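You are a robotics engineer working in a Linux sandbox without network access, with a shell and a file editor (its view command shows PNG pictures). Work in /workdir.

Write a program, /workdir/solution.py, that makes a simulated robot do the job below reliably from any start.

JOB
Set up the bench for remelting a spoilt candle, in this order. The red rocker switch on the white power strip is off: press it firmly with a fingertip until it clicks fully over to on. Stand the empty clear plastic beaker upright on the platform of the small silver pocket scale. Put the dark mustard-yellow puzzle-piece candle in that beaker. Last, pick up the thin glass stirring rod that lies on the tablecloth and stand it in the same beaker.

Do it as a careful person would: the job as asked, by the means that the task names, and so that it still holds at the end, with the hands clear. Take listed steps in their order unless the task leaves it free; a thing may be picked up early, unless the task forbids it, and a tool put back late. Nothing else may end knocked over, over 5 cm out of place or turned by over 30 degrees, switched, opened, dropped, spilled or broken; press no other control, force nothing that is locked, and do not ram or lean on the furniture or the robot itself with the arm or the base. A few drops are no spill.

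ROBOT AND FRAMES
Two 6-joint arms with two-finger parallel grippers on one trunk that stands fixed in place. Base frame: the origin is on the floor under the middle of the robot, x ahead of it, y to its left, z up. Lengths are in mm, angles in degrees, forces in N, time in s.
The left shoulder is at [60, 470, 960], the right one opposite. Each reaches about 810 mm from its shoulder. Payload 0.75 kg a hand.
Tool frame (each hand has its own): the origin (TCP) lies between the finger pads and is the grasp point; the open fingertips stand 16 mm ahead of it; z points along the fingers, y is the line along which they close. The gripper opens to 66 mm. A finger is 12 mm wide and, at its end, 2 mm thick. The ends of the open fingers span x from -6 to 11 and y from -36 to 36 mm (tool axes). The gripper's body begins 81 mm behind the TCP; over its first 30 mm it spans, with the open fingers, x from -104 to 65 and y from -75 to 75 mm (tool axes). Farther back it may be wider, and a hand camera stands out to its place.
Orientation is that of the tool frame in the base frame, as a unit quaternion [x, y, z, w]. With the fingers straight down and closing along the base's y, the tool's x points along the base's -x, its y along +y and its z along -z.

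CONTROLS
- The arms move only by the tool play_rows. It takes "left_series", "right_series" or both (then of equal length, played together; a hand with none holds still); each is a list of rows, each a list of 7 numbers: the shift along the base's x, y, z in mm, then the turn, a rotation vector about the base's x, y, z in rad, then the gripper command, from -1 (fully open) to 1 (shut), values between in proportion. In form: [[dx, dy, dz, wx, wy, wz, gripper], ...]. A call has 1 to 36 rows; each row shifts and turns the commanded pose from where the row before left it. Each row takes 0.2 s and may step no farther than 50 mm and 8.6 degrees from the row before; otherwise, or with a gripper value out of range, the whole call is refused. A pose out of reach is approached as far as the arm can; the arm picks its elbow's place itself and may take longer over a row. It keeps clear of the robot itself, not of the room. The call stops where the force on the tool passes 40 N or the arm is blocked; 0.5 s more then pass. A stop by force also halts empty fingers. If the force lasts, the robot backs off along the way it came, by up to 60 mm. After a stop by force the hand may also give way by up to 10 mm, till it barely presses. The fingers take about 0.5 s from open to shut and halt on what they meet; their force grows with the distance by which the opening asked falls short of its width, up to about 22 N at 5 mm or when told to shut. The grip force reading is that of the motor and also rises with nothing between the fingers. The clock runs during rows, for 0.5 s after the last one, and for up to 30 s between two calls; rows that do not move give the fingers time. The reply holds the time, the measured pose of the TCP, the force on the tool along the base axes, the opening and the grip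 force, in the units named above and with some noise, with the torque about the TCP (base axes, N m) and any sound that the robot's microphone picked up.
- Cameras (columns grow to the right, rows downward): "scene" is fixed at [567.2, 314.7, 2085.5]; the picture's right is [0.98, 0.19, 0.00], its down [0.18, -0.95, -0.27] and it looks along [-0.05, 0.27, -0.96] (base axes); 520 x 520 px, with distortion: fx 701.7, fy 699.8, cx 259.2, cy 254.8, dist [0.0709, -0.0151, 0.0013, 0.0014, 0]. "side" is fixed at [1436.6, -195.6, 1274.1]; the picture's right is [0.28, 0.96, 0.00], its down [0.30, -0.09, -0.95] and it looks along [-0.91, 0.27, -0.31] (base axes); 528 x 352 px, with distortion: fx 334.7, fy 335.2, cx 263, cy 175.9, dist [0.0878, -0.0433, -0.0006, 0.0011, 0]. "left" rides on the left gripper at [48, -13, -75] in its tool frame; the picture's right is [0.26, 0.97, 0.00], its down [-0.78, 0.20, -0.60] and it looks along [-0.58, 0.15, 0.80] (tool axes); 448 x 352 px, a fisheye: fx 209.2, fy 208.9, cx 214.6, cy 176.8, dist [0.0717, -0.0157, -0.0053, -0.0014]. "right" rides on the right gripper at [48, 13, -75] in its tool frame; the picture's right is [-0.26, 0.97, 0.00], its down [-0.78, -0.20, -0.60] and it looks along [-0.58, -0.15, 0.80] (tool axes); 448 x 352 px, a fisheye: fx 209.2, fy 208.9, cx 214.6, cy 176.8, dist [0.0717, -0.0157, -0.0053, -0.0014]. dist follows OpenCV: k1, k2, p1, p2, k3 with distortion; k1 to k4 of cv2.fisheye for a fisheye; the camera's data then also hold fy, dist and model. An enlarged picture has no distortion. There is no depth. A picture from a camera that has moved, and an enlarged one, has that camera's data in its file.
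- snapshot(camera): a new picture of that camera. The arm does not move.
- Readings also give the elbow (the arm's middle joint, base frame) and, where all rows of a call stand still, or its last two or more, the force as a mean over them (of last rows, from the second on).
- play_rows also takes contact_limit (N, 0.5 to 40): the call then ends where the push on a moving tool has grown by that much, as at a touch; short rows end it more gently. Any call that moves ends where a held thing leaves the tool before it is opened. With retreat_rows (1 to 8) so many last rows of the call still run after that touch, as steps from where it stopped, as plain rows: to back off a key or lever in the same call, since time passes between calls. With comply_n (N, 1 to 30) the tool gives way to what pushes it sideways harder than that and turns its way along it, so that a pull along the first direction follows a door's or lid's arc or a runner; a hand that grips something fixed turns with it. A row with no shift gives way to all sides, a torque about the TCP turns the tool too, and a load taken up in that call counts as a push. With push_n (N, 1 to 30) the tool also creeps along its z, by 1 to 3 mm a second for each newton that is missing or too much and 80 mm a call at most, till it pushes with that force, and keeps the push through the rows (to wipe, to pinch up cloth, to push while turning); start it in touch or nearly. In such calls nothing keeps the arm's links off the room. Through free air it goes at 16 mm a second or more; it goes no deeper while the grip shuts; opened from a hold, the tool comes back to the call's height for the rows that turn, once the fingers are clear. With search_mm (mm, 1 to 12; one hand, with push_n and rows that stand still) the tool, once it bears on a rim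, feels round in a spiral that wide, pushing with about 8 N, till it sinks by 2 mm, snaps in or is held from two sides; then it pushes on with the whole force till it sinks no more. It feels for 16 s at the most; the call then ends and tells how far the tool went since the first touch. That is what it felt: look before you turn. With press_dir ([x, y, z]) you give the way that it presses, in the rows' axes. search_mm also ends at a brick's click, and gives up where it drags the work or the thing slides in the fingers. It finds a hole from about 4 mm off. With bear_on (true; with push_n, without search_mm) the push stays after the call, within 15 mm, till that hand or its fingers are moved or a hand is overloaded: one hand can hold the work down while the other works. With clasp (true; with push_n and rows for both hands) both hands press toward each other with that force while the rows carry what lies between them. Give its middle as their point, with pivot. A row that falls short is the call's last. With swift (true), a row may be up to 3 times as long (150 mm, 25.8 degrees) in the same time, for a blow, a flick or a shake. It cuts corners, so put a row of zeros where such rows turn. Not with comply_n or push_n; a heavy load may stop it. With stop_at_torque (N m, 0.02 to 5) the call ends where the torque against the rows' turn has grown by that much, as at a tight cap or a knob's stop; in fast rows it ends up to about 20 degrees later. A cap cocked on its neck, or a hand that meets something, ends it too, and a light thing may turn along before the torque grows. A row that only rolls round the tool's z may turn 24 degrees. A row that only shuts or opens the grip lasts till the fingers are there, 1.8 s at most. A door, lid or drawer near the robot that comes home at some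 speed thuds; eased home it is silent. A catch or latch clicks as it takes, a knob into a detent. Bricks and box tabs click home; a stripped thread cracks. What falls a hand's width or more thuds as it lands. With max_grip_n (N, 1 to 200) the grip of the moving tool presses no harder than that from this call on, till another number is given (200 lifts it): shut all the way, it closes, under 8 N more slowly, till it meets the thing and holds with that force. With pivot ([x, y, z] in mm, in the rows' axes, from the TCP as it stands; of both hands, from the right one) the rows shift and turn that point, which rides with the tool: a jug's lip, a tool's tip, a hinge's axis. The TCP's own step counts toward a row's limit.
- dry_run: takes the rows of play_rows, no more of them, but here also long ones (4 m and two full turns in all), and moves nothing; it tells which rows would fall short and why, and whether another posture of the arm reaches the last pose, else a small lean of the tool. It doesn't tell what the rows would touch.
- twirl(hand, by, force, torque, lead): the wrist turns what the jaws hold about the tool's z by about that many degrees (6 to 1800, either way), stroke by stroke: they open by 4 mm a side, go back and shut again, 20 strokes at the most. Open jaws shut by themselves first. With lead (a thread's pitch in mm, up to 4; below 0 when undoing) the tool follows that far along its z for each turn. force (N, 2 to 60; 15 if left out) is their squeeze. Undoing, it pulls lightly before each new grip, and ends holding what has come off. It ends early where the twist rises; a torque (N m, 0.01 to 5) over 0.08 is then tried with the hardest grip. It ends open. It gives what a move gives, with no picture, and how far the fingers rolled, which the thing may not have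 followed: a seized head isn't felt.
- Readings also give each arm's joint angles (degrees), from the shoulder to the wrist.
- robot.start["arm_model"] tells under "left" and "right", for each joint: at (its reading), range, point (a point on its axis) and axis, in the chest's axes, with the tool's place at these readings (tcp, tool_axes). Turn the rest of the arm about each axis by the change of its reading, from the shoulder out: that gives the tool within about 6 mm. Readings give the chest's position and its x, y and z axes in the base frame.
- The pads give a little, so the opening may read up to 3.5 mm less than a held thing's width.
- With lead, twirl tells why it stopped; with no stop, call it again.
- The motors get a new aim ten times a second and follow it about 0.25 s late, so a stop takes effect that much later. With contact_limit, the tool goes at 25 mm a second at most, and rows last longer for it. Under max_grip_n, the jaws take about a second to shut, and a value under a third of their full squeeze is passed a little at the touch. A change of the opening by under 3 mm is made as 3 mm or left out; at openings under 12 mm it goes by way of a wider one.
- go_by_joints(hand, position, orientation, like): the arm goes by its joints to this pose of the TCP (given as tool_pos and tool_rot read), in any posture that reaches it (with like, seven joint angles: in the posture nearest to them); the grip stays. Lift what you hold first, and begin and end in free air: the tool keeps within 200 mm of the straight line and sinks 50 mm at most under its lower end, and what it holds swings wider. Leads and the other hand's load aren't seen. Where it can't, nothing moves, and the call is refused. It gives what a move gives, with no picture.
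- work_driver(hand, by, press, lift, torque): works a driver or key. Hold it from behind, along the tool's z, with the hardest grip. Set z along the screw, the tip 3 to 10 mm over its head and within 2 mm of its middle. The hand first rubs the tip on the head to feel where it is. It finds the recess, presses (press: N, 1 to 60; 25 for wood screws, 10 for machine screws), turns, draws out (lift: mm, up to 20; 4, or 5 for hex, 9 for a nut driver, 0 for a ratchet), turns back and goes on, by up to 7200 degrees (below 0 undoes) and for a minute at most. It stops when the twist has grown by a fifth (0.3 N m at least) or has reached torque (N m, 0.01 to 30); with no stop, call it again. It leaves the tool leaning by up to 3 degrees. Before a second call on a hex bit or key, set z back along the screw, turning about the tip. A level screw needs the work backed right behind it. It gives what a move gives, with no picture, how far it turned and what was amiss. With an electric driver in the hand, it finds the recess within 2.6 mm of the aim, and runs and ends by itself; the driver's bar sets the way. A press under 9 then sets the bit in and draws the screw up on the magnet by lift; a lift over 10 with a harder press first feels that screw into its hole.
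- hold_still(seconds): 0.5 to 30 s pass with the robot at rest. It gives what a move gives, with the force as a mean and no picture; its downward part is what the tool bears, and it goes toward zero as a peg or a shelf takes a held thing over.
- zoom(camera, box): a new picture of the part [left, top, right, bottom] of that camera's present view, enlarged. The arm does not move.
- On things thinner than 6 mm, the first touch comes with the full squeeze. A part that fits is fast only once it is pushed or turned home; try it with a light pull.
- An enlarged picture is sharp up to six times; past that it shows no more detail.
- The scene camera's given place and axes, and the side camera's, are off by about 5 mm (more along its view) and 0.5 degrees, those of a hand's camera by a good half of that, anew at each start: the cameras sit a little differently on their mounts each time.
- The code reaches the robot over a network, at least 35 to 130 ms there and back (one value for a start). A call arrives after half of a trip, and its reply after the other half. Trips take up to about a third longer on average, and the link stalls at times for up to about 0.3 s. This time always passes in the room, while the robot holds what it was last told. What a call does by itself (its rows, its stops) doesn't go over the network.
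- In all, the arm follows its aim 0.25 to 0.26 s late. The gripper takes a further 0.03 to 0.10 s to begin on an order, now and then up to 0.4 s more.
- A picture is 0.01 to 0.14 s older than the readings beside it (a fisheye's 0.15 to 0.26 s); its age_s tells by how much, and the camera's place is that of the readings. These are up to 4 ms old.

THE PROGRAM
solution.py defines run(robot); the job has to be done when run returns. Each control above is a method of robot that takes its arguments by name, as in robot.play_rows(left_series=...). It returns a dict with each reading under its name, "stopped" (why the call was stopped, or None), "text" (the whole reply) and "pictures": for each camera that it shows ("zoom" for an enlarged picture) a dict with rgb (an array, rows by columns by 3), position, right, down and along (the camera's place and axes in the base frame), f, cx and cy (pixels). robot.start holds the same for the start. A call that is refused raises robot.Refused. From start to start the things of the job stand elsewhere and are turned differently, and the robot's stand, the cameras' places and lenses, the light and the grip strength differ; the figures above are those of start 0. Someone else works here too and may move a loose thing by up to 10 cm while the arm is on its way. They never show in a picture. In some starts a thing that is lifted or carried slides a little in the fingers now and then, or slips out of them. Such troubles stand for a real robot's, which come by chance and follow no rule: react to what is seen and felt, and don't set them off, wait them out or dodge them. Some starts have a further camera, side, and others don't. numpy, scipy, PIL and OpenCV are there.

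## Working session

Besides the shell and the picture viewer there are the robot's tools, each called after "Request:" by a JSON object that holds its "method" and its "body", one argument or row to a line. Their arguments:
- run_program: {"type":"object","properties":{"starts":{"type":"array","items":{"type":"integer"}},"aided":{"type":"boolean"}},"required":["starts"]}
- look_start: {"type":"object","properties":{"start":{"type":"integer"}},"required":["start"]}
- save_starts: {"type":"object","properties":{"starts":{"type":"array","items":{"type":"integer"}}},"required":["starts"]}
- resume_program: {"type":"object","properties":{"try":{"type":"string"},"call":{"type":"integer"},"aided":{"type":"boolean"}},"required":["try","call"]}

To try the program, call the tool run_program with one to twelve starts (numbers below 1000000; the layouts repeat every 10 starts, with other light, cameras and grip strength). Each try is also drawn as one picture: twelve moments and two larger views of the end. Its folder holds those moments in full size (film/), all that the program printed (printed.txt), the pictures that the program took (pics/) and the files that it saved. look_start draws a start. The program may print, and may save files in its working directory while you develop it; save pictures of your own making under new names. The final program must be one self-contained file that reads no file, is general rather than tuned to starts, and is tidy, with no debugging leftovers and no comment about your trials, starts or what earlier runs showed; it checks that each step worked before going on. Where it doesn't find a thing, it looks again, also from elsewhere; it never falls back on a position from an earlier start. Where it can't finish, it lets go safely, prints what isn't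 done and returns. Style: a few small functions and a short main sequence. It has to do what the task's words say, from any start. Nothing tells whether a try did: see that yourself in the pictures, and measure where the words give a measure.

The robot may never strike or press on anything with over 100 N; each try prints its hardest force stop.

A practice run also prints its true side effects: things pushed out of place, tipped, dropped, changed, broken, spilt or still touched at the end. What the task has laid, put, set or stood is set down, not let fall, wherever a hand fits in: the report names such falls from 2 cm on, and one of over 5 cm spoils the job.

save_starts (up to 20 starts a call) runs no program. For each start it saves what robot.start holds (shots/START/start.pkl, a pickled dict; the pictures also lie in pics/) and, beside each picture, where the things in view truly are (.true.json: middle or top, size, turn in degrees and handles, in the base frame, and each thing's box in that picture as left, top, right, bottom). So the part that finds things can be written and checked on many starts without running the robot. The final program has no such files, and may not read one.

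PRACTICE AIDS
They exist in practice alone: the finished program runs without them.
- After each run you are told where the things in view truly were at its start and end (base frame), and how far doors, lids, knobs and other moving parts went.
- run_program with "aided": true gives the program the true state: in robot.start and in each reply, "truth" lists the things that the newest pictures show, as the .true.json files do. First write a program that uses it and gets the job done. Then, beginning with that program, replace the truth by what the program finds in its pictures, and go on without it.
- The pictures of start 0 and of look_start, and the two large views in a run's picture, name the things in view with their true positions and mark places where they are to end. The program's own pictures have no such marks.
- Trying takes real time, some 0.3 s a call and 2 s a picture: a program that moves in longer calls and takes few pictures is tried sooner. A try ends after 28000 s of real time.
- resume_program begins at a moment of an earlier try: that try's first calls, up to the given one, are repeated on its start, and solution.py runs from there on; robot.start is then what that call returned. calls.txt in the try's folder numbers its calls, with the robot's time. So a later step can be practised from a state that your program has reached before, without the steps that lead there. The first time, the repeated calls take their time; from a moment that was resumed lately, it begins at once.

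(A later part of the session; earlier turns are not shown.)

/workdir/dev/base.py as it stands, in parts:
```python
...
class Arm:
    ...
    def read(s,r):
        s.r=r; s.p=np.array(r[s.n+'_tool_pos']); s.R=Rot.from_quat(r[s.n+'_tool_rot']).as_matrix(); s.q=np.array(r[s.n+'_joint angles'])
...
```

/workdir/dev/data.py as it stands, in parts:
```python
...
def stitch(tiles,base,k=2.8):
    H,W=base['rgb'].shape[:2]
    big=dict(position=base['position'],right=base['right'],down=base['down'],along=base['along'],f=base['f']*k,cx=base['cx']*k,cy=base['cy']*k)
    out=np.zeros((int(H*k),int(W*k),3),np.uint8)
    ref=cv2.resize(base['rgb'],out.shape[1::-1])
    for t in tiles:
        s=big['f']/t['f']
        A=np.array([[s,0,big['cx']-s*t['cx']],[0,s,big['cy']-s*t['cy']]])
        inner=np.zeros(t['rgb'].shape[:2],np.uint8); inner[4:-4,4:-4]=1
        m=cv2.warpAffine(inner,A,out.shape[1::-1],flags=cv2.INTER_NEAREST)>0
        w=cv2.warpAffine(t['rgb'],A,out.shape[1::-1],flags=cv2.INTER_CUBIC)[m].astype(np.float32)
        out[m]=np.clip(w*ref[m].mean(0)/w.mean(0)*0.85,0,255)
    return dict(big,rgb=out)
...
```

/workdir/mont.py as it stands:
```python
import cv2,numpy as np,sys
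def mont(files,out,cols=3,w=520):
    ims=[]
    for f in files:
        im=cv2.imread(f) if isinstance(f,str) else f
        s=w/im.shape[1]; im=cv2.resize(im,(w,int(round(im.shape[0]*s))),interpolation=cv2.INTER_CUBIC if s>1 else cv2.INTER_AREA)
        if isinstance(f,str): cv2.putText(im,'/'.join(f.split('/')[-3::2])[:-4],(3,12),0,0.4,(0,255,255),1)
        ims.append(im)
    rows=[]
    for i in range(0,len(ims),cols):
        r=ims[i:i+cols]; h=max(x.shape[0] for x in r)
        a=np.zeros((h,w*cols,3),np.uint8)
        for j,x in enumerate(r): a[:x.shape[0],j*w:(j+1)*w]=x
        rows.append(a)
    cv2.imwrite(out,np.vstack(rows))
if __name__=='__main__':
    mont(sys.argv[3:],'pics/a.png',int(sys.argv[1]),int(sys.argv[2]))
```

View /workdir/pics/a.png

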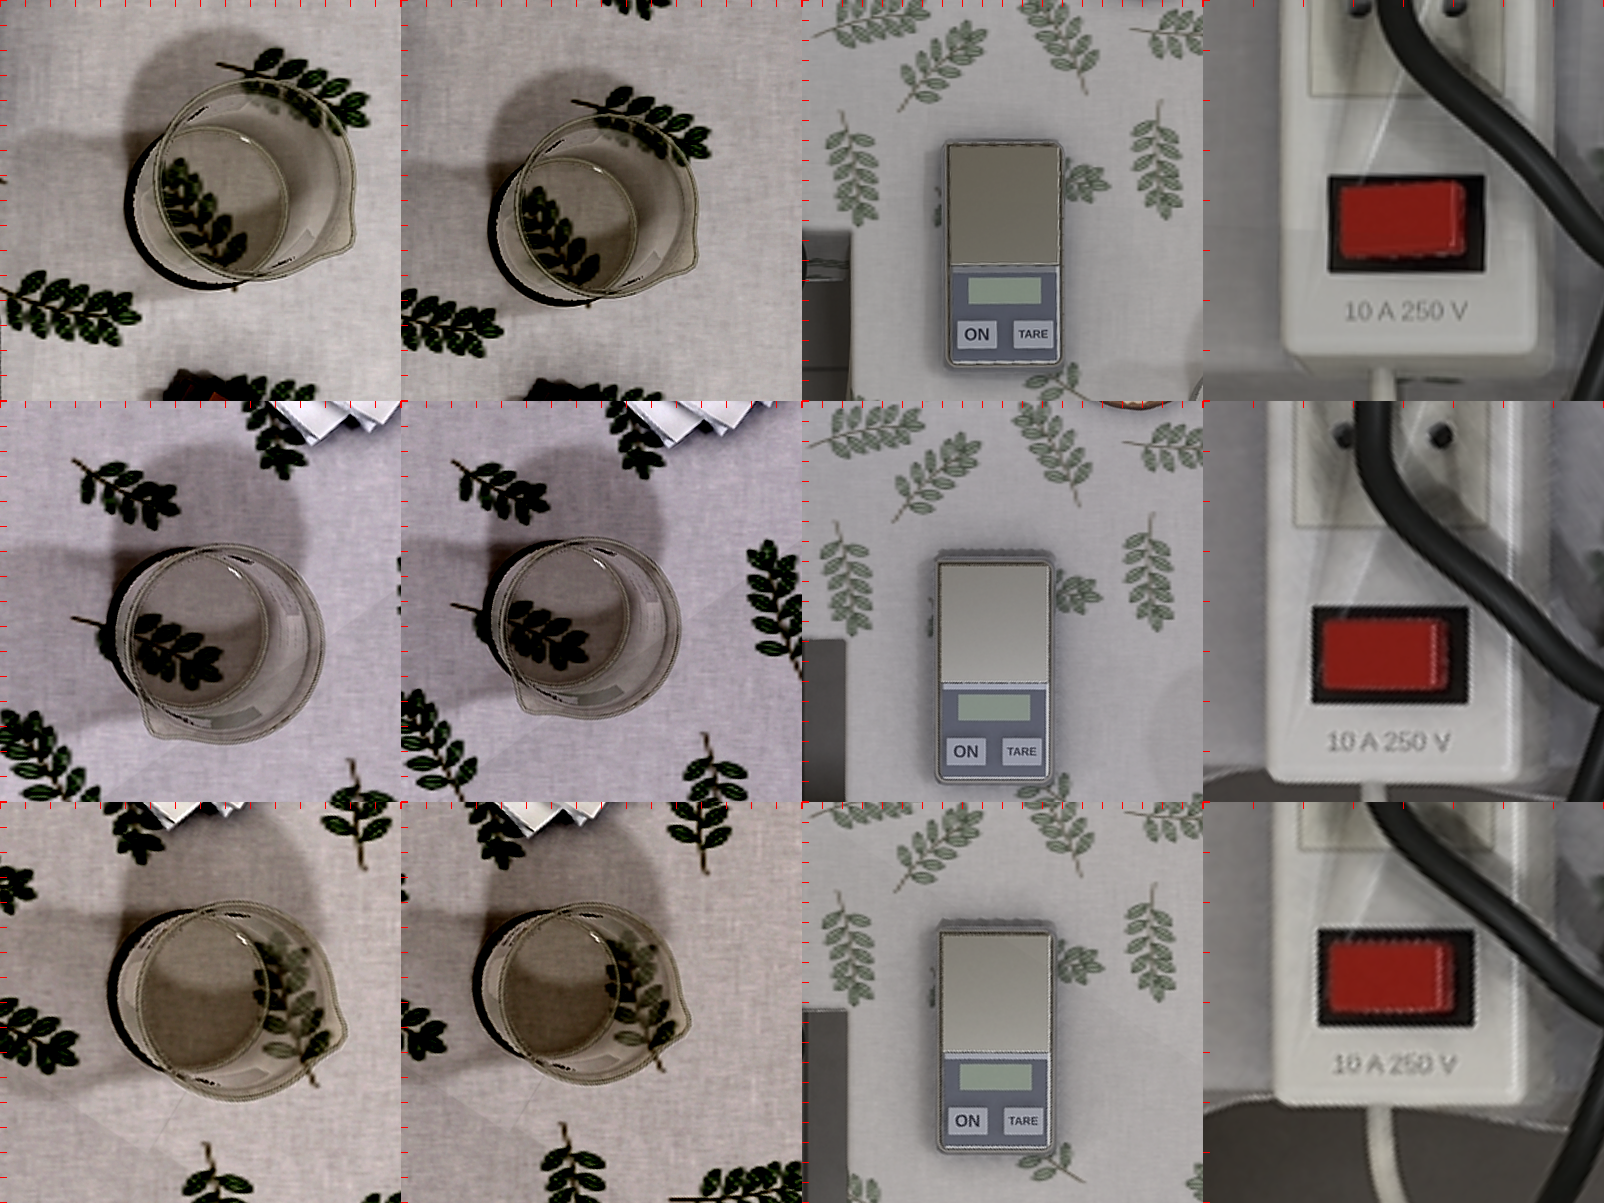

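```bash
mkdir -p /workdir/src && cd /workdir && cat > src/a_head.py <<'E'
"""Sets up the candle bench: switch on, beaker on the scale, candle and stirring rod in the beaker.

The overhead camera gives a map of the patterned tablecloth. A hand camera finds its true pose by
matching the pattern with that map, and finds each thing again from close by before it is touched.
Lengths are in mm and angles in degrees, in the base frame as the overhead camera sees it.
"""
from collections import namedtuple
from itertools import product

import cv2
import numpy as np
from scipy import ndimage
from scipy.optimize import least_squares
from scipy.spatial.transform import Rotation

TABLE = 760.0
ROCKER_TOP = TABLE + 33
PLATFORM = TABLE + 17
BEAKER_HEIGHT, RIM_RADIUS, WALL_RADIUS, BASE_RADIUS = 91.0, 34.8, 32.3, 30.6
CANDLE_HEIGHT, CANDLE_THICKNESS = 44.0, 13.0
ROD_LENGTH, ROD_RADIUS = 160.0, 2.5
UP = np.array([0.0, 0.0, 1.0])

Thing = namedtuple("Thing", "at yaw score")


class Trouble(Exception):
    """A step can't be done."""


# ---------------------------------------------------------------- geometry

def turn(axis, degrees):
    return Rotation.from_euler(axis, degrees, degrees=True).as_matrix()


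def matrix(rotvec):
    return Rotation.from_rotvec(rotvec).as_matrix()


def rotvec(rot):
    return Rotation.from_matrix(rot).as_rotvec()


def unit(v):
    return v / np.linalg.norm(v, axis=-1, keepdims=True)


def heading(yaw):
    return turn("z", yaw)[:, 0]


def bearing(v):
    return np.degrees(np.arctan2(v[1], v[0]))


def wrap(angle):
    return (angle + 180) % 360 - 180


def level(point, z):
    return np.array([point[0], point[1], z], float)


def apart(a, b):
    return np.hypot(a[0] - b[0], a[1] - b[1])


E
cat > src/b_pics.py <<'E'
# ---------------------------------------------------------------- pictures

def axes(pic):
    return np.column_stack([pic["right"], pic["down"], pic["along"]])


def placed(pic, position, rot):
    return dict(pic, position=position, right=rot[:, 0], down=rot[:, 1], along=rot[:, 2])


def project(pic, points):
    c = (np.asarray(points, float) - pic["position"]) @ axes(pic)
    if pic.get("model") == "fisheye":
        r = np.hypot(c[..., 0], c[..., 1]) + 1e-9
        t = np.minimum(np.arctan2(r, c[..., 2]), 1.5)
        gain = t * np.polyval([*pic["dist"][::-1], 1], t * t) / r
    else:
        gain = 1 / np.maximum(c[..., 2], 1e-3)
    return np.stack([pic["cx"] + pic["f"] * gain * c[..., 0],
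                     pic["cy"] + pic.get("fy", pic["f"]) * gain * c[..., 1]], -1)


def balanced(pic):
    """The picture with colours scaled so that the cloth is white, about (1, 1, 1)."""
    rgb = pic["rgb"].astype(np.float32)
    light = rgb.min(2)
    low, high = np.percentile(light, [82, 94])
    return dict(pic, rgb=rgb / np.maximum(rgb[(light >= low) & (light <= high)].mean(0), 1e-3))


def grid(centre, half, z, step=1.0, yaw=0.0):
    a = np.arange(-int(half / step), int(half / step) + 1) * step
    return level(centre, z) + a[:, None, None] * heading(yaw) + a[None, :, None] * heading(yaw + 90)


def sample(pic, points):
    """The colours that the picture has at these places."""
    uv = project(pic, points).astype(np.float32)
    return cv2.remap(pic["rgb"], uv[..., 0], uv[..., 1], cv2.INTER_LINEAR)


def blur(image, sigma):
    return cv2.GaussianBlur(image.astype(np.float32), (0, 0), sigma)


def disc(size):
    return cv2.getStructuringElement(cv2.MORPH_ELLIPSE, (size, size))


def peak(score):
    return np.unravel_index(score.argmax(), score.shape)


def overhead(robot):
    """The scene camera's view as one sharp picture, pieced together from enlarged parts."""
    whole = robot.snapshot(camera="scene")["pictures"]["scene"]
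    height, width = whole["rgb"].shape[:2]
    guide = cv2.resize(whole["rgb"], (3 * width, 3 * height)).astype(np.float32)
    view = {key: whole[key] for key in ("position", "right", "down", "along")}
    view.update({key: 3 * whole[key] for key in ("f", "cx", "cy")}, rgb=np.zeros_like(guide))
    for i, j in product((0, 0.32, 0.64), repeat=2):
        box = [int(i * width), int(j * height), int((i + 0.36) * width), int((j + 0.36) * height)]
        part = robot.zoom(camera="scene", box=box)["pictures"]["zoom"]
        k = view["f"] / part["f"]
        shift = np.array([[k, 0, view["cx"] - k * part["cx"]], [0, k, view["cy"] - k * part["cy"]]])
        rgb = cv2.warpAffine(part["rgb"] + np.float32(1), shift, guide.shape[1::-1], flags=cv2.INTER_CUBIC)
        inside = cv2.erode((rgb.min(2) > 0.5).astype(np.uint8), disc(9)) > 0
        view["rgb"][inside] = rgb[inside] * guide[inside].mean(0) / rgb[inside].mean(0)
    return balanced(view)


# ---------------------------------------------------------------- locating a camera over the cloth

def ink(rgb):
    """How much darker than the cloth around it each place is; zero on dark things."""
    grey = blur(rgb.mean(2), 0.8)
    cloth = cv2.blur(cv2.morphologyEx(grey, cv2.MORPH_CLOSE, np.ones((19, 19), np.uint8)), (9, 9)) + 0.01
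    dark = cv2.dilate(((grey < 0.22) | (cloth < 0.42)).astype(np.uint8), disc(7)) > 0
    return np.where(dark, 0, np.clip(0.94 - grey / cloth, 0, 0.4)).astype(np.float32)


class Cloth:
    """A map of the tablecloth's pattern."""

    def __init__(self, view):
        along = view["along"]
        self.centre = view["position"] + along * (TABLE - view["position"][2]) / along[2]
        self.points = grid(self.centre, 650, TABLE)
        rgb = sample(view, self.points)
        self.ink = ink(rgb)
        red, green, blue = np.moveaxis(blur(rgb, 1.5), 2, 0)
        leaves = blur(self.ink * (2 * green - red - blue > 0.015 * (red + green + blue)), 7)
        leaves[:30], leaves[-30:], leaves[:, :30], leaves[:, -30:] = 0, 0, 0, 0
        self.spots = np.argwhere((leaves == ndimage.maximum_filter(leaves, 15)) & (leaves > 0.06))

    def matches(self, pic, slack, sigma):
        """Places on the map, and the directions (camera axes) in which the picture shows them."""
        size, half, eye = 22, 330, pic["position"]
        origin = np.round(eye + 100 * pic["along"] - self.points[0, 0])[:2].astype(int)
        points = grid(self.points[0, 0, :2] + origin, half, TABLE)
        seen, known = blur(ink(sample(pic, points)), sigma), blur(self.ink, sigma)
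        places, found, n = [], [], size + slack
        for i, j in self.spots:
            a, b = np.array([i, j]) - origin + half
            if min(a, b, 2 * half - a, 2 * half - b) < n or apart(points[a, b], eye) > 3 * (eye[2] - TABLE):
                continue
            fit = cv2.matchTemplate(seen[a - n:a + n + 1, b - n:b + n + 1],
                                    known[i - size:i + size + 1, j - size:j + size + 1], cv2.TM_CCOEFF_NORMED)
            u, v = peak(fit)
            if fit[u, v] > 0.65 and 0 < min(u, v) and max(u, v) < 2 * slack:
                fine = [(l - r) / (2 * (l - 2 * m + r) - 1e-9) for l, m, r in (fit[u - 1:u + 2, v], fit[u, v - 1:v + 2])]
                places.append(points[a, b])
                found.append(points[a, b] + [u - slack + fine[0], v - slack + fine[1], 0])
        return np.reshape(places, (-1, 3)), unit(np.reshape(found, (-1, 3)) - eye) @ axes(pic)

    def locate(self, pic):
        """The picture with its camera's true pose, or None if too little of the pattern matches."""
        eye, rot, x = pic["position"], axes(pic), np.zeros(6)

        def misses(x):
            return unit((places - eye - x[:3]) @ (matrix(x[3:]) @ rot)) - ways

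        for slack, sigma, scales in ((50, 2.5, (0.02, 0.008)), (12, 1.2, (0.008, 0.003)), (5, 0.6, (0.003,))):
            places, ways = self.matches(placed(pic, eye + x[:3], matrix(x[3:]) @ rot), slack, sigma)
            if len(places) < 4:
                return None
            if slack == 50:
                want, got = unit(places - eye), ways @ rot.T
                guesses = [np.r_[0, 0, 0, Rotation.align_vectors(want[[i, j]], got[[i, j]])[0].as_rotvec()]
                           for i in range(len(places)) for j in range(i)]
                x = min(guesses, key=lambda x: np.minimum(np.linalg.norm(misses(x), axis=1), 0.05).sum()
                        + 0.1 * np.linalg.norm(x))
            for scale in scales:
                x = least_squares(lambda x: np.r_[misses(x).ravel() / scale, x[:3] / 30, x[3:] / 0.3], x,
                                  loss="cauchy", x_scale=[100] * 3 + [1] * 3).x
        good = (np.linalg.norm(misses(x), axis=1) < 0.005).sum()
        if good < max(5, len(places) / 2) or np.linalg.norm(x[:3]) > 45:
            return None
        return dict(placed(pic, eye + x[:3], matrix(x[3:]) @ rot), good=good)


E
cat > src/c_find.py <<'E'
# ---------------------------------------------------------------- finding the things

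def blobs(mask, least, most):
    count, labels, stats, _ = cv2.connectedComponentsWithStats(mask.astype(np.uint8))
    return [labels == k for k in range(1, count) if least < stats[k, 4] < most]


def best_of(things, least):
    return max((t for t in things if t.score > least), key=lambda t: t.score, default=None)


def sweep(pic, near, reach, z, rate, yaws, step):
    """Where and at which yaw the view from above is rated highest. Things are under 180 mm long."""
    found = []
    for yaw in yaws:
        points = grid(near, reach + 90, z, step, yaw)
        score = rate(sample(pic, points), step) - (apart(points.T, near).T > reach)
        found.append(Thing(points[peak(score)], yaw, score.max()))
    return best_of(found, -1)


def find_switch(pic, near, reach):
    """The red rocker; its yaw points along the strip, toward the sockets."""
    points = grid(near, reach + 20, ROCKER_TOP - 1)
    red, green, blue = np.moveaxis(sample(pic, points), 2, 0)
    found = []
    for blob in blobs((red > 2.2 * green) & (red > 2.2 * blue) & (red > 0.3), 200, 750):
        (x, y), (a, b), yaw = cv2.minAreaRect(points[blob][:, :2].astype(np.float32))
        at, yaw = np.array([x, y, ROCKER_TOP]), yaw + 90 * (a > b)
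        grey = sample(pic, grid(at, 60, ROCKER_TOP - 5, yaw=yaw)).mean(2)
        white = np.minimum(grey / 0.6, 1)
        ahead, behind = white[92:118, 38:83].mean(), white[3:29, 38:83].mean()
        shape = blob.sum() / (a * b + a + b) - abs(max(a, b) - 25) / 25 - abs(min(a, b) - 16) / 25
        found.append(Thing(at, yaw + 180 * (behind > ahead), shape * white[40:81, 38:83].mean()))
    return best_of(found, 0.3)


def rate_scale(rgb, step):
    """Likeness to the scale's dark panel with its display and two keys, for a platform at each place."""
    u, v = np.meshgrid(np.arange(32, 78, step), np.arange(-26, 26.1, step), indexing="ij")
    display = (u > 36.5) & (u < 49.5) & (abs(v) < 18)
    keys = (u > 58.5) & (u < 72) & (abs(v) > 4) & (abs(v) < 23.5)
    grey = blur(rgb.mean(2), 0.6)
    fit = cv2.matchTemplate(grey, blur(0.8 * display + keys, 0.8), cv2.TM_CCOEFF_NORMED)
    fit *= cv2.matchTemplate(grey, np.float32(keys / keys.sum()), cv2.TM_CCORR) > 0.25
    score, i, j = np.zeros_like(grey), int(32 / step), int(26 / step)
    score[:len(fit) - i, j:j + fit.shape[1]] = fit[i:]
    return score


def find_scale(pic, near, reach):
    """The middle of the scale's platform; its yaw points toward the keys."""
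    rough = sweep(pic, near, reach, PLATFORM, rate_scale, range(0, 360, 10), 2)
    return best_of([sweep(pic, rough.at, 12, PLATFORM, rate_scale, rough.yaw + np.arange(-7, 8), 1)], 0.6)


def ring(pic, points, radius):
    """How well the edges in the picture line up with a level circle round each of the points."""
    grey = blur(sample(pic, points).mean(2), 0.6)
    slope = cv2.Sobel(grey, -1, 0, 1) + 1j * cv2.Sobel(grey, -1, 1, 0)
    edges = slope ** 2 / (abs(slope) ** 2 + 0.07 ** 2) * (cv2.erode(grey, disc(5)) > 0.2)
    span = np.arange(-40, 41)
    offset = span[:, None] + 1j * span
    weight = np.exp(-0.5 * (abs(offset) - radius) ** 2)
    kernel = np.exp(2j * np.angle(offset)) * weight / weight.sum()
    return sum(cv2.filter2D(np.float32(part(edges)), -1, np.float32(part(kernel))) for part in (np.real, np.imag))


def find_beaker(pic, near, reach, base=TABLE):
    """The middle of the base of the upright beaker, by the circles of its rim and its base."""
    points = grid(near, reach + 45, base + 1)
    rim, foot = ring(pic, points + UP * (BEAKER_HEIGHT - 2), RIM_RADIUS), ring(pic, points, BASE_RADIUS)
    score = np.sqrt(np.maximum(rim, 0) * np.maximum(cv2.dilate(foot, disc(5)), 0)) + 0.5 * rim
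    score -= apart(points.T, near).T > reach
    return best_of([Thing(level(points[peak(score)], base), 0, score.max())], 0.0)


def mustard(rgb):
    red, green, blue = np.moveaxis(rgb, -1, 0)
    return (red > 0.1) & (red < 1.05) & (blue < 0.62 * red) & (green > 0.58 * red) & (green < 0.9 * red)


def candle_shape():
    """Points on the faces of the standing candle, from the middle of its body's foot."""
    u, w = np.meshgrid(np.arange(-17.5, 27, 0.7), np.arange(0, 44, 0.7))
    inside = ((u < 17.5) & (w < 35)) | (np.hypot(u, w - 38.5) < 5.5) | (np.hypot(u - 21, w - 17.5) < 5.5)
    return np.vstack([np.column_stack([u[inside], np.full(inside.sum(), v), w[inside]])
                      for v in np.linspace(-6.3, 6.3, 9)])


def fit_outline(pic, points, mask, shape, at, yaws):
    """Where and at which yaw the shape's outline, as the camera sees it, covers the mask best."""
    eye, corner, found = pic["position"], points[0, 0], []
    for yaw in yaws:
        rays = at + shape @ turn("z", yaw).T - eye
        cells = np.round(eye + rays * (corner[2] - eye[2]) / rays[:, 2:] - corner)[:, :2].astype(int)
        outline = np.zeros(mask.shape, np.float32)
        outline[tuple(np.clip(cells, 0, len(mask) - 1).T)] = 1
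        shared = cv2.matchTemplate(np.pad(np.float32(mask), 16), outline, cv2.TM_CCORR)
        score = shared.max() / (mask.sum() + outline.sum() - shared.max())
        found.append(Thing(at + [*np.subtract(peak(shared), 16), 0], yaw, score))
    return best_of(found, -1)


def find_candle(pic, near, reach):
    """The foot of the standing candle, under its top knob; its yaw points toward the side knob."""
    points, found = grid(near, reach + 40, TABLE + 20), []
    for blob in blobs(mustard(sample(pic, points)), 250, 4000):
        close = grid(points[blob].mean(0), 55, TABLE + 20)
        mask = ndimage.binary_fill_holes(mustard(sample(pic, close)))
        rough = fit_outline(pic, close, mask, candle_shape(), level(close[55, 55], TABLE), range(0, 360, 12))
        found.append(fit_outline(pic, close, mask, candle_shape(), rough.at, rough.yaw + np.arange(-9, 10, 1.5)))
    return best_of(found, 0.0)


def ridge(rgb, step):
    """How much each place looks like a piece of the grey rod, lying along the first axis."""
    grey = blur(rgb.mean(2), 1 / step)
    left, right = np.roll(grey, round(6 / step), 1), np.roll(grey, -round(6 / step), 1)
    dark, light = np.minimum(left, right), np.maximum(left, right)
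    contrast = np.maximum(1 - grey / (dark + 0.01), (1 - light / (grey + 0.01)) * (light < 0.35))
    return np.clip(contrast / 0.15, -0.3, 1) * (grey > 0.25) * (np.ptp(rgb, axis=2) < 0.22 * grey)


def rate_rod(rgb, step):
    along = np.zeros((int((ROD_LENGTH + 20) / step) | 1, 1), np.float32) - 1
    along[int(10 / step):-int(10 / step)] = 1
    return cv2.filter2D(np.float32(ridge(rgb, step)), -1, along * step / ROD_LENGTH)


def find_rod(pic, near, reach):
    """The middle of the lying rod."""
    z = TABLE + ROD_RADIUS
    rough = sweep(pic, near, reach, z, rate_rod, range(0, 180, 3), 2)
    return best_of([sweep(pic, rough.at, 15, z, rate_rod, rough.yaw + np.arange(-3, 3.1, 0.5), 1)], 0.0)


E
cat > dev/lib.py <<'E'
import pickle,sys,time
sys.path.insert(0,'/workdir')
from mont import mont
exec(''.join(open(f'/workdir/src/{n}.py').read() for n in('a_head','b_pics','c_find')))
np.set_printoptions(precision=1,suppress=True,linewidth=170)
class Fake:
    def __init__(s,d): s.d=d; s.k=0
    def snapshot(s,camera): return {'pictures':{'scene':s.d['scene']}}
    def zoom(s,camera,box): s.k+=1; return {'pictures':{'zoom':s.d['tiles'][(s.k-1)%len(s.d['tiles'])]}}
def load(path):
    d=pickle.load(open(f'/workdir/runs/{path}/data.pkl','rb'))
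    d['T']={t['name']:t for t in d.get('truth',d['start']['truth'])}
    d['view']=overhead(Fake(d))
    return d
def show(rgb): return np.clip(rgb[...,::-1]*210,0,255).astype(np.uint8).copy()
def top(pic,c,h,z,n=200,yaw=0): return show(sample(pic,grid(c,h,z,h/n,yaw))[::-1,::-1])
E
cat > t9.py <<'E'
exec(open('dev/lib.py').read())
for s in range(20,30):
    d=load(f'008_start{s}');T=d['T'];v=d['view'];C=Cloth(v)
    print(s,len(C.spots))
    for f,name,key in((find_switch,'power strip switch','centre'),(find_scale,'scale platform','top'),(find_beaker,'plastic beaker','centre'),(find_candle,'puzzle piece candle','centre'),(find_rod,'glass stirring rod','centre')):
        t=time.time();r=f(v,C.centre,550)
        print('   ',name,None if r is None else (r.at[:2]-T[name][key][:2],round(float(r.yaw)),T[name].get('yaw'),round(float(r.score),2)),round(time.time()-t,1))
E
python3 t9.py
```

```text
20 145
    power strip switch (array([ 10.4, -16.6]), 225, None, 0.59) 0.1
    scale platform (array([ 11.5, -14.7]), 224, -45.0, 0.91) 2.0
    plastic beaker (array([  9.6, -13.3]), 0, -144.0, 0.65) 0.5
    puzzle piece candle (array([  9.8, -17.6]), 96, 100.0, 0.8) 0.4
    glass stirring rod (array([-108.7, -182.4]), 45, -45.0, 0.94) 5.2
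21 90
    power strip switch (array([-3.6,  0.3]), 180, None, 0.58) 0.1
    scale platform None 1.7
    plastic beaker (array([-5.6, -0.2]), 0, -34.0, 0.8) 0.5
    puzzle piece candle (array([-4.1, -6.7]), 63, 60.0, 0.75) 0.3
    glass stirring rod (array([-3.6, -1.2]), 0, -90.0, 0.99) 5.1
22 70
    power strip switch (array([1.2, 2.9]), 360, None, 0.6) 0.1
    scale platform None 1.8
    plastic beaker (array([3.2, 0.9]), 0, 112.0, 0.77) 0.5
    puzzle piece candle (array([3.6, 1.6]), 183, 2.0, 0.43) 0.3
    glass stirring rod (array([2.2, 2.9]), 0, -90.0, 0.98) 4.8
23 116
    power strip switch (array([  1.1, -11.6]), 360, None, 0.65) 0.1
    scale platform (array([  2.1, -13.1]), 180, -90.0, 0.74) 1.7
    plastic beaker (array([190.1,  48.9]), 0, -159.0, 0.76) 0.5
    puzzle piece candle (array([  2.2, -17. ]), 282, 109.0, 0.74) 0.3
    glass stirring rod (array([  0.1, -13.1]), 0, -90.0, 0.98) 5.2
24 103
    power strip switch (array([-10.4,   3.9]), 360, None, 0.51) 0.1
    scale platform (array([-10.4,   4.9]), 180, -90.0, 0.69) 1.7
    plastic beaker (array([197.6, 109.9]), 0, -129.0, 0.96) 0.5
    puzzle piece candle (array([-25.4, 422. ]), 0, -105.0, 0.48) 0.4
    glass stirring rod (array([-10.4,   5.9]), 0, -90.0, 0.97) 4.9
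25 123
    power strip switch (array([5.1, 2.2]), 360, None, 0.35) 0.1
    scale platform (array([5.6, 3.7]), 180, -90.0, 0.7) 1.8
    plastic beaker (array([203.6, 166.7]), 0, -18.0, 0.98) 0.5
    puzzle piece candle (array([ 21.6, 464.2]), 0, 142.0, 0.45) 0.5
    glass stirring rod (array([5.6, 5.7]), 0, -90.0, 0.91) 5.4
26 75
    power strip switch (array([  1.8, -17. ]), 360, None, 0.61) 0.1
    scale platform None 1.8
    plastic beaker (array([285.8,  63. ]), 0, -148.0, 0.94) 0.5
    puzzle piece candle (array([  5.3, -14.7]), 200, -165.0, 0.61) 0.2
    glass stirring rod (array([  2.8, -14. ]), 0, -90.0, 1.0) 6.1
27 82
    power strip switch (array([0.5, 3.3]), 360, None, 0.63) 0.1
    scale platform (array([0.5, 2.3]), 180, -90.0, 0.67) 1.8
    plastic beaker (array([234.5,  79.3]), 0, 41.0, 0.89) 0.5
    puzzle piece candle (array([2.5, 2.2]), 180, 175.0, 0.77) 0.4
    glass stirring rod (array([-0.5,  3.3]), 0, -90.0, 1.0) 5.6
28 60
    power strip switch (array([-9.1,  2.5]), 0, None, 0.52) 0.1
    scale platform (array([-451.3, -384.5]), 4, -90.0, 0.64) 1.8
    plastic beaker (array([214.4,  95.5]), 0, -80.0, 0.92) 0.5
    puzzle piece candle (array([-3. ,  2.1]), 192, -173.0, 0.61) 0.3
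    glass stirring rod (array([-5.6,  2.1]), 2, -90.0, 0.94) 5.9
29 76
    power strip switch (array([ 9.8, -9.8]), 360, None, 0.61) 0.1
    scale platform (array([ 10.8, -10.3]), 180, -90.0, 0.76) 1.8
    plastic beaker (array([278.8, 130.7]), 0, -170.0, 0.93) 0.5
    puzzle piece candle (array([ 13.6, -10. ]), 218, -137.0, 0.34) 0.2
    glass stirring rod (array([-116.2, -402.3]), 90, -90.0, 0.94) 5.4
```

```bash
cd /workdir && cat > t10.py <<'E'
exec(open('dev/lib.py').read())
ims=[];ims2=[];ims3=[]
for s in range(20,30):
    d=load(f'008_start{s}');T=d['T'];v=d['view']
    c=T['puzzle piece candle']['centre']
    rgb=sample(v,grid(c,50,780,0.5))[::-1,::-1]
    ims.append(show(rgb)); ims2.append(np.repeat(mustard(rgb)[...,None]*np.uint8(255),3,2))
    r=sweep(v,T['scale platform']['top'],40,PLATFORM,rate_scale,range(0,360,10),2)
    r2=sweep(v,r.at,12,PLATFORM,rate_scale,r.yaw+np.arange(-7,8),1)
    print(s,r,r2, np.percentile(rgb[(rgb[...,2]<0.6*rgb[...,0])&(rgb[...,0]>0.12)],[5,50,95],axis=0).round(2).tolist())
    ims3.append(top(v,r.at,100,777,100,r.yaw))
mont(ims+ims2+ims3,'pics/a.png',10,200)
E
python3 t10.py
```

```text
20 Thing(at=array([631.6, 642.2, 777. ]), yaw=230, score=np.float32(0.830635)) Thing(at=array([636.5, 638.6, 777. ]), yaw=np.int64(224), score=np.float32(0.9143962)) [[0.47, 0.39, 0.2], [0.64, 0.54, 0.3], [0.75, 0.63, 0.36]]
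21 Thing(at=array([502.,  20., 777.]), yaw=180, score=np.float32(0.57343644)) Thing(at=array([502.,  19., 777.]), yaw=np.int64(180), score=np.float32(0.6557577)) [[0.42, 0.34, 0.18], [0.69, 0.59, 0.36], [0.79, 0.69, 0.44]]
22 Thing(at=array([504.,  22., 777.]), yaw=180, score=np.float32(0.53742987)) Thing(at=array([505.9,  24.1, 777. ]), yaw=np.int64(182), score=np.float32(0.65192693)) [[0.3, 0.24, 0.11], [0.47, 0.39, 0.21], [0.66, 0.56, 0.35]]
23 Thing(at=array([506.,   8., 777.]), yaw=180, score=np.float32(0.71882164)) Thing(at=array([506.,   7., 777.]), yaw=np.int64(180), score=np.float32(0.7300829)) [[0.37, 0.31, 0.14], [0.55, 0.46, 0.26], [0.75, 0.65, 0.44]]
24 Thing(at=array([494.,  26., 777.]), yaw=180, score=np.float32(0.55071014)) Thing(at=array([494.,  25., 777.]), yaw=np.int64(180), score=np.float32(0.6740044)) [[0.36, 0.31, 0.17], [0.6, 0.5, 0.28], [0.75, 0.65, 0.43]]
25 Thing(at=array([558., 174., 777.]), yaw=180, score=np.float32(0.5820219)) Thing(at=array([559., 174., 777.]), yaw=np.int64(180), score=np.float32(0.6818737)) [[0.34, 0.28, 0.17], [0.57, 0.48, 0.27], [0.7, 0.6, 0.39]]
26 Thing(at=array([556., 156., 777.]), yaw=180, score=np.float32(0.59782565)) Thing(at=array([556., 156., 777.]), yaw=np.int64(181), score=np.float32(0.63336086)) [[0.37, 0.31, 0.18], [0.7, 0.59, 0.36], [0.79, 0.68, 0.44]]
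27 Thing(at=array([504.,  72., 777.]), yaw=180, score=np.float32(0.6121799)) Thing(at=array([505.,  73., 777.]), yaw=np.int64(181), score=np.float32(0.6584212)) [[0.42, 0.35, 0.19], [0.65, 0.55, 0.35], [0.75, 0.65, 0.44]]
28 Thing(at=array([496.,  74., 777.]), yaw=180, score=np.float32(0.57481766)) Thing(at=array([496.,  74., 777.]), yaw=np.int64(181), score=np.float32(0.68294775)) [[0.32, 0.26, 0.13], [0.68, 0.57, 0.33], [0.79, 0.69, 0.45]]
29 Thing(at=array([564., 160., 777.]), yaw=180, score=np.float32(0.7186101)) Thing(at=array([565., 160., 777.]), yaw=np.int64(181), score=np.float32(0.77974457)) [[0.3, 0.24, 0.12], [0.56, 0.47, 0.27], [0.72, 0.62, 0.4]]
```

View /workdir/pics/a.png

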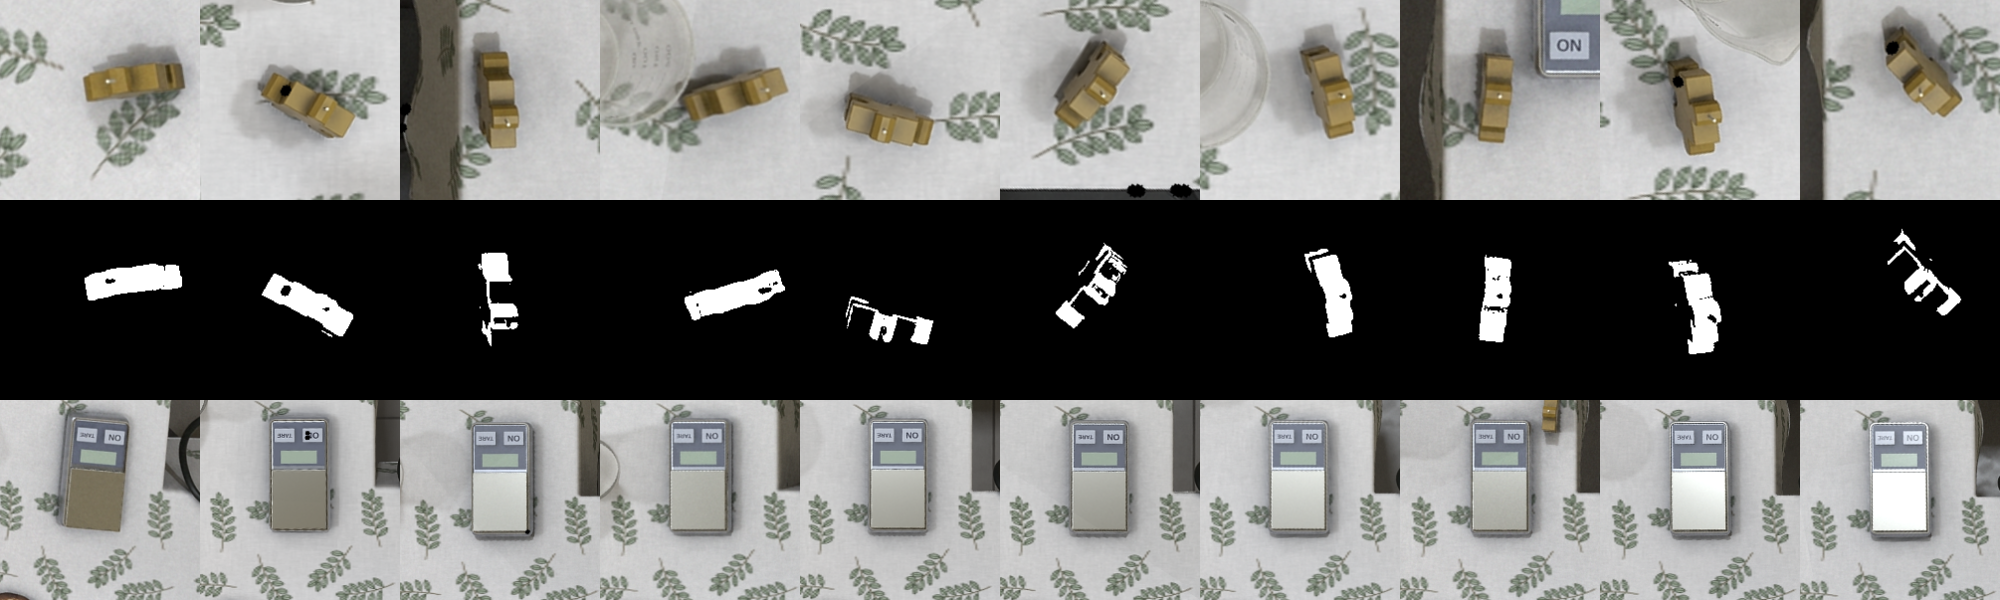

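```bash
cd /workdir && python3 - <<'E'
p='src/b_pics.py'; s=open(p).read()
s=s.replace('''        rgb = cv2.warpAffine(part["rgb"] + np.float32(1), shift, guide.shape[1::-1], flags=cv2.INTER_CUBIC)
        inside = cv2.erode((rgb.min(2) > 0.5).astype(np.uint8), disc(9)) > 0
''','''        rgb = cv2.warpAffine(np.float32(part["rgb"]), shift, guide.shape[1::-1], borderValue=(-999,) * 3)
        inside = cv2.erode(np.uint8(rgb.min(2) >= 0), disc(7)) > 0
''')
open(p,'w').write(s)
p='src/c_find.py'; s=open(p).read()
a=s.index('def find_switch'); b=s.index('def find_scale')
s=s[:a]+'''def find_switch(pic, near, reach):
    """The red rocker; its yaw points along the strip, toward the dark plug."""
    points = grid(near, reach + 20, ROCKER_TOP - 1)
    red, green, blue = np.moveaxis(sample(pic, points), 2, 0)
    found = []
    for blob in blobs((red > 2.2 * green) & (red > 2.2 * blue) & (red > 0.3), 200, 750):
        (x, y), (a, b), yaw = cv2.minAreaRect(np.float32(points[blob][:, :2]))
        at, yaw = np.array([x, y, ROCKER_TOP]), yaw + 90 * (a > b)
        white = np.minimum(sample(pic, grid(at, 95, ROCKER_TOP, yaw=yaw)).mean(2) / 0.6, 1)
        plug = white[:, np.r_[70:78, 113:121]].mean(1) - white[:, 85:106].mean(1)
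        shape = blob.sum() / (a * b + a + b) - abs(max(a, b) - 25) / 25 - abs(min(a, b) - 16) / 25
        found.append(Thing(at, yaw + 180 * (plug[:50].sum() > plug[-50:].sum()), shape * white[75:116, 73:118].mean()))
    return best_of(found, 0.25)


def rate_scale(rgb, step):
    """Likeness to the scale's blue panel with its display and two keys, for a platform at each place."""
    u, v = np.meshgrid(np.arange(34, 75, step), np.arange(-24, 24.1, step), indexing="ij")
    display = (u > 36.5) & (u < 49.5) & (abs(v) < 18)
    keys = (u > 58.5) & (u < 72) & (abs(v) > 4) & (abs(v) < 23.5)
    rgb = blur(rgb, 1 / step)
    grey, green = rgb.mean(2), (rgb[..., 1] - rgb[..., 2]) / (rgb.mean(2) + 0.2)
    fit = (cv2.matchTemplate(grey, blur(0.8 * display + keys, 1 / step), cv2.TM_CCOEFF_NORMED)
           + cv2.matchTemplate(green, blur(display + 0.25 * keys, 1 / step), cv2.TM_CCOEFF_NORMED)) / 2
    score, i, j = np.zeros_like(grey), int(34 / step), int(24 / step)
    score[:len(fit) - i, j:j + fit.shape[1]] = fit[i:]
    return score


'''+s[b:]
s=s.replace('''    score -= apart(points.T, near).T > reach
''','''    if base == TABLE:
        red, _, blue = np.moveaxis(cv2.blur(sample(pic, points + 45 * UP), (41, 41)), 2, 0)
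        score *= (blue > 0.86 * red) & (red > 0.4)
    score -= apart(points.T, near).T > reach
''')
a=s.index('def mustard'); b=s.index('def candle_shape')
s=s[:a]+'''def mustard(rgb):
    """How much each colour is the candle's, from 0 to 1."""
    red, green, blue = np.moveaxis(rgb + 1e-3, -1, 0)
    return np.clip(np.minimum.reduce([(0.87 - blue / red) / 0.2, (0.99 - green / red) / 0.06,
                                      (green / red - 0.62) / 0.08, (red - 0.1) / 0.08]), 0, 1)


'''+s[b:]
a=s.index('def fit_outline'); b=s.index('def ridge')
s=s[:a]+'''def fit_candle(pic, at, yaws):
    """Where and at which yaw the candle's outline and its white wick fit the picture best."""
    eye, points, shape, found = pic["position"], grid(at, 64, TABLE + 20), candle_shape(), []
    colour = mustard(sample(pic, points))
    tops = sample(pic, grid(at, 16, TABLE + CANDLE_HEIGHT + 2, 0.5))[..., 2]
    wick = cv2.morphologyEx(blur(tops, 1), cv2.MORPH_TOPHAT, disc(11)) * (blur(tops, 8) < 0.6)
    wick = np.minimum(blur(cv2.dilate(wick, disc(7)), 2)[::2, ::2], 0.25)
    for yaw in yaws:
        rays = at + shape @ turn("z", yaw).T - eye
        cells = np.round(eye + rays * (TABLE + 20 - eye[2]) / rays[:, 2:] - points[16, 16])[:, :2].astype(int)
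        outline = np.zeros((97, 97), np.float32)
        outline[tuple(np.clip(cells, 0, 96).T)] = 1
        outline = cv2.morphologyEx(outline, cv2.MORPH_CLOSE, disc(3))
        border = cv2.dilate(outline, disc(11)) - outline
        score = cv2.matchTemplate(colour, outline / outline.sum() - border / border.sum(), cv2.TM_CCORR) + 0.4 * wick
        found.append(Thing(at + [*np.subtract(peak(score), 16), 0], yaw, score.max()))
    return best_of(found, -9)


def find_candle(pic, near, reach):
    """The foot of the standing candle, under its top knob; its yaw points toward the side knob."""
    points, found = grid(near, reach + 30, TABLE + 20), []
    rgb = sample(pic, points)
    for blob in blobs(cv2.morphologyEx(np.uint8(mustard(rgb) > 0.9), cv2.MORPH_OPEN, disc(3)), 150, 3000):
        rough = fit_candle(pic, level(points[blob].mean(0), TABLE), range(0, 360, 10))
        found.append(fit_candle(pic, rough.at, rough.yaw + np.arange(-8, 9, 2)))
    ALL.append([round(float(t.score),2) for t in found])
    return best_of(found, 0.0)


'''+s[b:]
s=s.replace('''    contrast = np.maximum(1 - grey / (dark + 0.01), (1 - light / (grey + 0.01)) * (light < 0.35))
    return np.clip(contrast / 0.15, -0.3, 1) * (grey > 0.25) * (np.ptp(rgb, axis=2) < 0.22 * grey)''','''    on_cloth = np.clip((1 - grey / (dark + 0.01)) / 0.15, 0, 1) * (grey > 0.25) * (dark > 0.45)
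    overhanging = 0.4 * np.clip((1 - light / (grey + 0.01)) / 0.15, 0, 1) * (light < 0.35)
    return (on_cloth + overhanging) * (np.ptp(rgb, axis=2) < 0.22 * grey)''')
open(p,'w').write(s)
E
sed -i 's/^class Fake/ALL=[]\nclass Fake/' dev/lib.py
cat > t9.py <<'E'
exec(open('dev/lib.py').read())
for s in range(20,30):
    d=load(f'008_start{s}');T=d['T'];v=d['view'];C=Cloth(v)
    out=[]
    for f,name,key in((find_switch,'power strip switch','centre'),(find_scale,'scale platform','top'),(find_beaker,'plastic beaker','centre'),(find_candle,'puzzle piece candle','centre'),(find_rod,'glass stirring rod','centre')):
        t=time.time();r=f(v,C.centre,550)
        if f==find_candle: r=r._replace(at=r.at+4.5*heading(r.yaw))
        out.append('None' if r is None else f"{r.at[:2]-T[name][key][:2]} {wrap(r.yaw-T[name].get('yaw',0)):.0f} {r.score:.2f}")
    print(s,' | '.join(out),sorted(ALL[-1])[-3:])
E
python3 t9.py
```

```text
20 [ 11.1 -17.3] 45 0.65 | [ 10.8 -14.1] -90 0.95 | [  9.6 -12.3] 144 0.65 | [  9.1 -12.4] -2 0.98 | [384.8 687.5] 126 0.94 [0.5, 0.55, 0.98]
21 [-3.6  0.3] 0 0.65 | [-188.1 -421.4] 114 0.62 | [-5.6 -0.2] 34 0.81 | [-1.9 -2.6] 2 0.96 | [-3.6 -0.2] 90 0.89 [0.27, 0.36, 0.96]
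22 [1.2 2.9] 0 0.61 | [-416.4  482.6] -14 0.87 | [0.2 1.9] -112 0.77 | [1.3 1.4] 2 0.99 | [2.2 2.9] 90 0.88 [0.37, 0.38, 0.99]
23 [  1.6 -11.6] 0 0.69 | [397.7 126.5] -175 0.69 | [  0.1 -12.1] 159 0.70 | [  3.2 -16. ] -3 0.91 | [  1.1 -13.1] 90 0.89 [0.41, 0.44, 0.91]
24 [-10.4   3.9] 0 0.62 | [-10.4   3.9] -90 0.94 | [-11.4   2.9] 129 0.88 | [-12.    4.4] -1 0.92 | [-11.4   6.9] 90 0.88 [0.59, 0.62, 0.92]
25 [5.1 2.7] 0 0.62 | [5.6 3.7] -90 0.93 | [1.6 3.7] 18 0.87 | [5.7 4.6] 0 0.93 | [5.6 5.7] 90 0.88 [0.58, 0.62, 0.93]
26 [  1.8 -17. ] 0 0.63 | [  2.8 -16. ] -90 0.94 | [  0.8 -15. ] 148 0.83 | [  1.8 -15.7] -1 0.90 | [  2.8 -14. ] 90 0.88 [0.37, 0.41, 0.9]
27 [0.5 3.3] 0 0.66 | [271.9  78.1] 48 0.95 | [-2.5  0.3] -41 0.81 | [0.3 2.5] 1 0.99 | [0.5 4.3] 90 0.88 [0.27, 0.37, 0.99]
28 [-9.1  3. ] 0 0.62 | [281.4 -53.6] -125 0.76 | [-3.6  1.5] 80 0.79 | [-7.1  1.4] 3 0.94 | [-6.6  3.5] 90 0.88 [0.33, 0.36, 0.94]
29 [ 9.8 -9.8] 0 0.63 | [ 12.8 -11.3] -90 0.94 | [ 11.8 -13.3] 170 0.76 | [ 10.9 -12. ] -1 0.96 | [ 12.8 -10.3] 90 0.89 [0.27, 0.36, 0.96]
```

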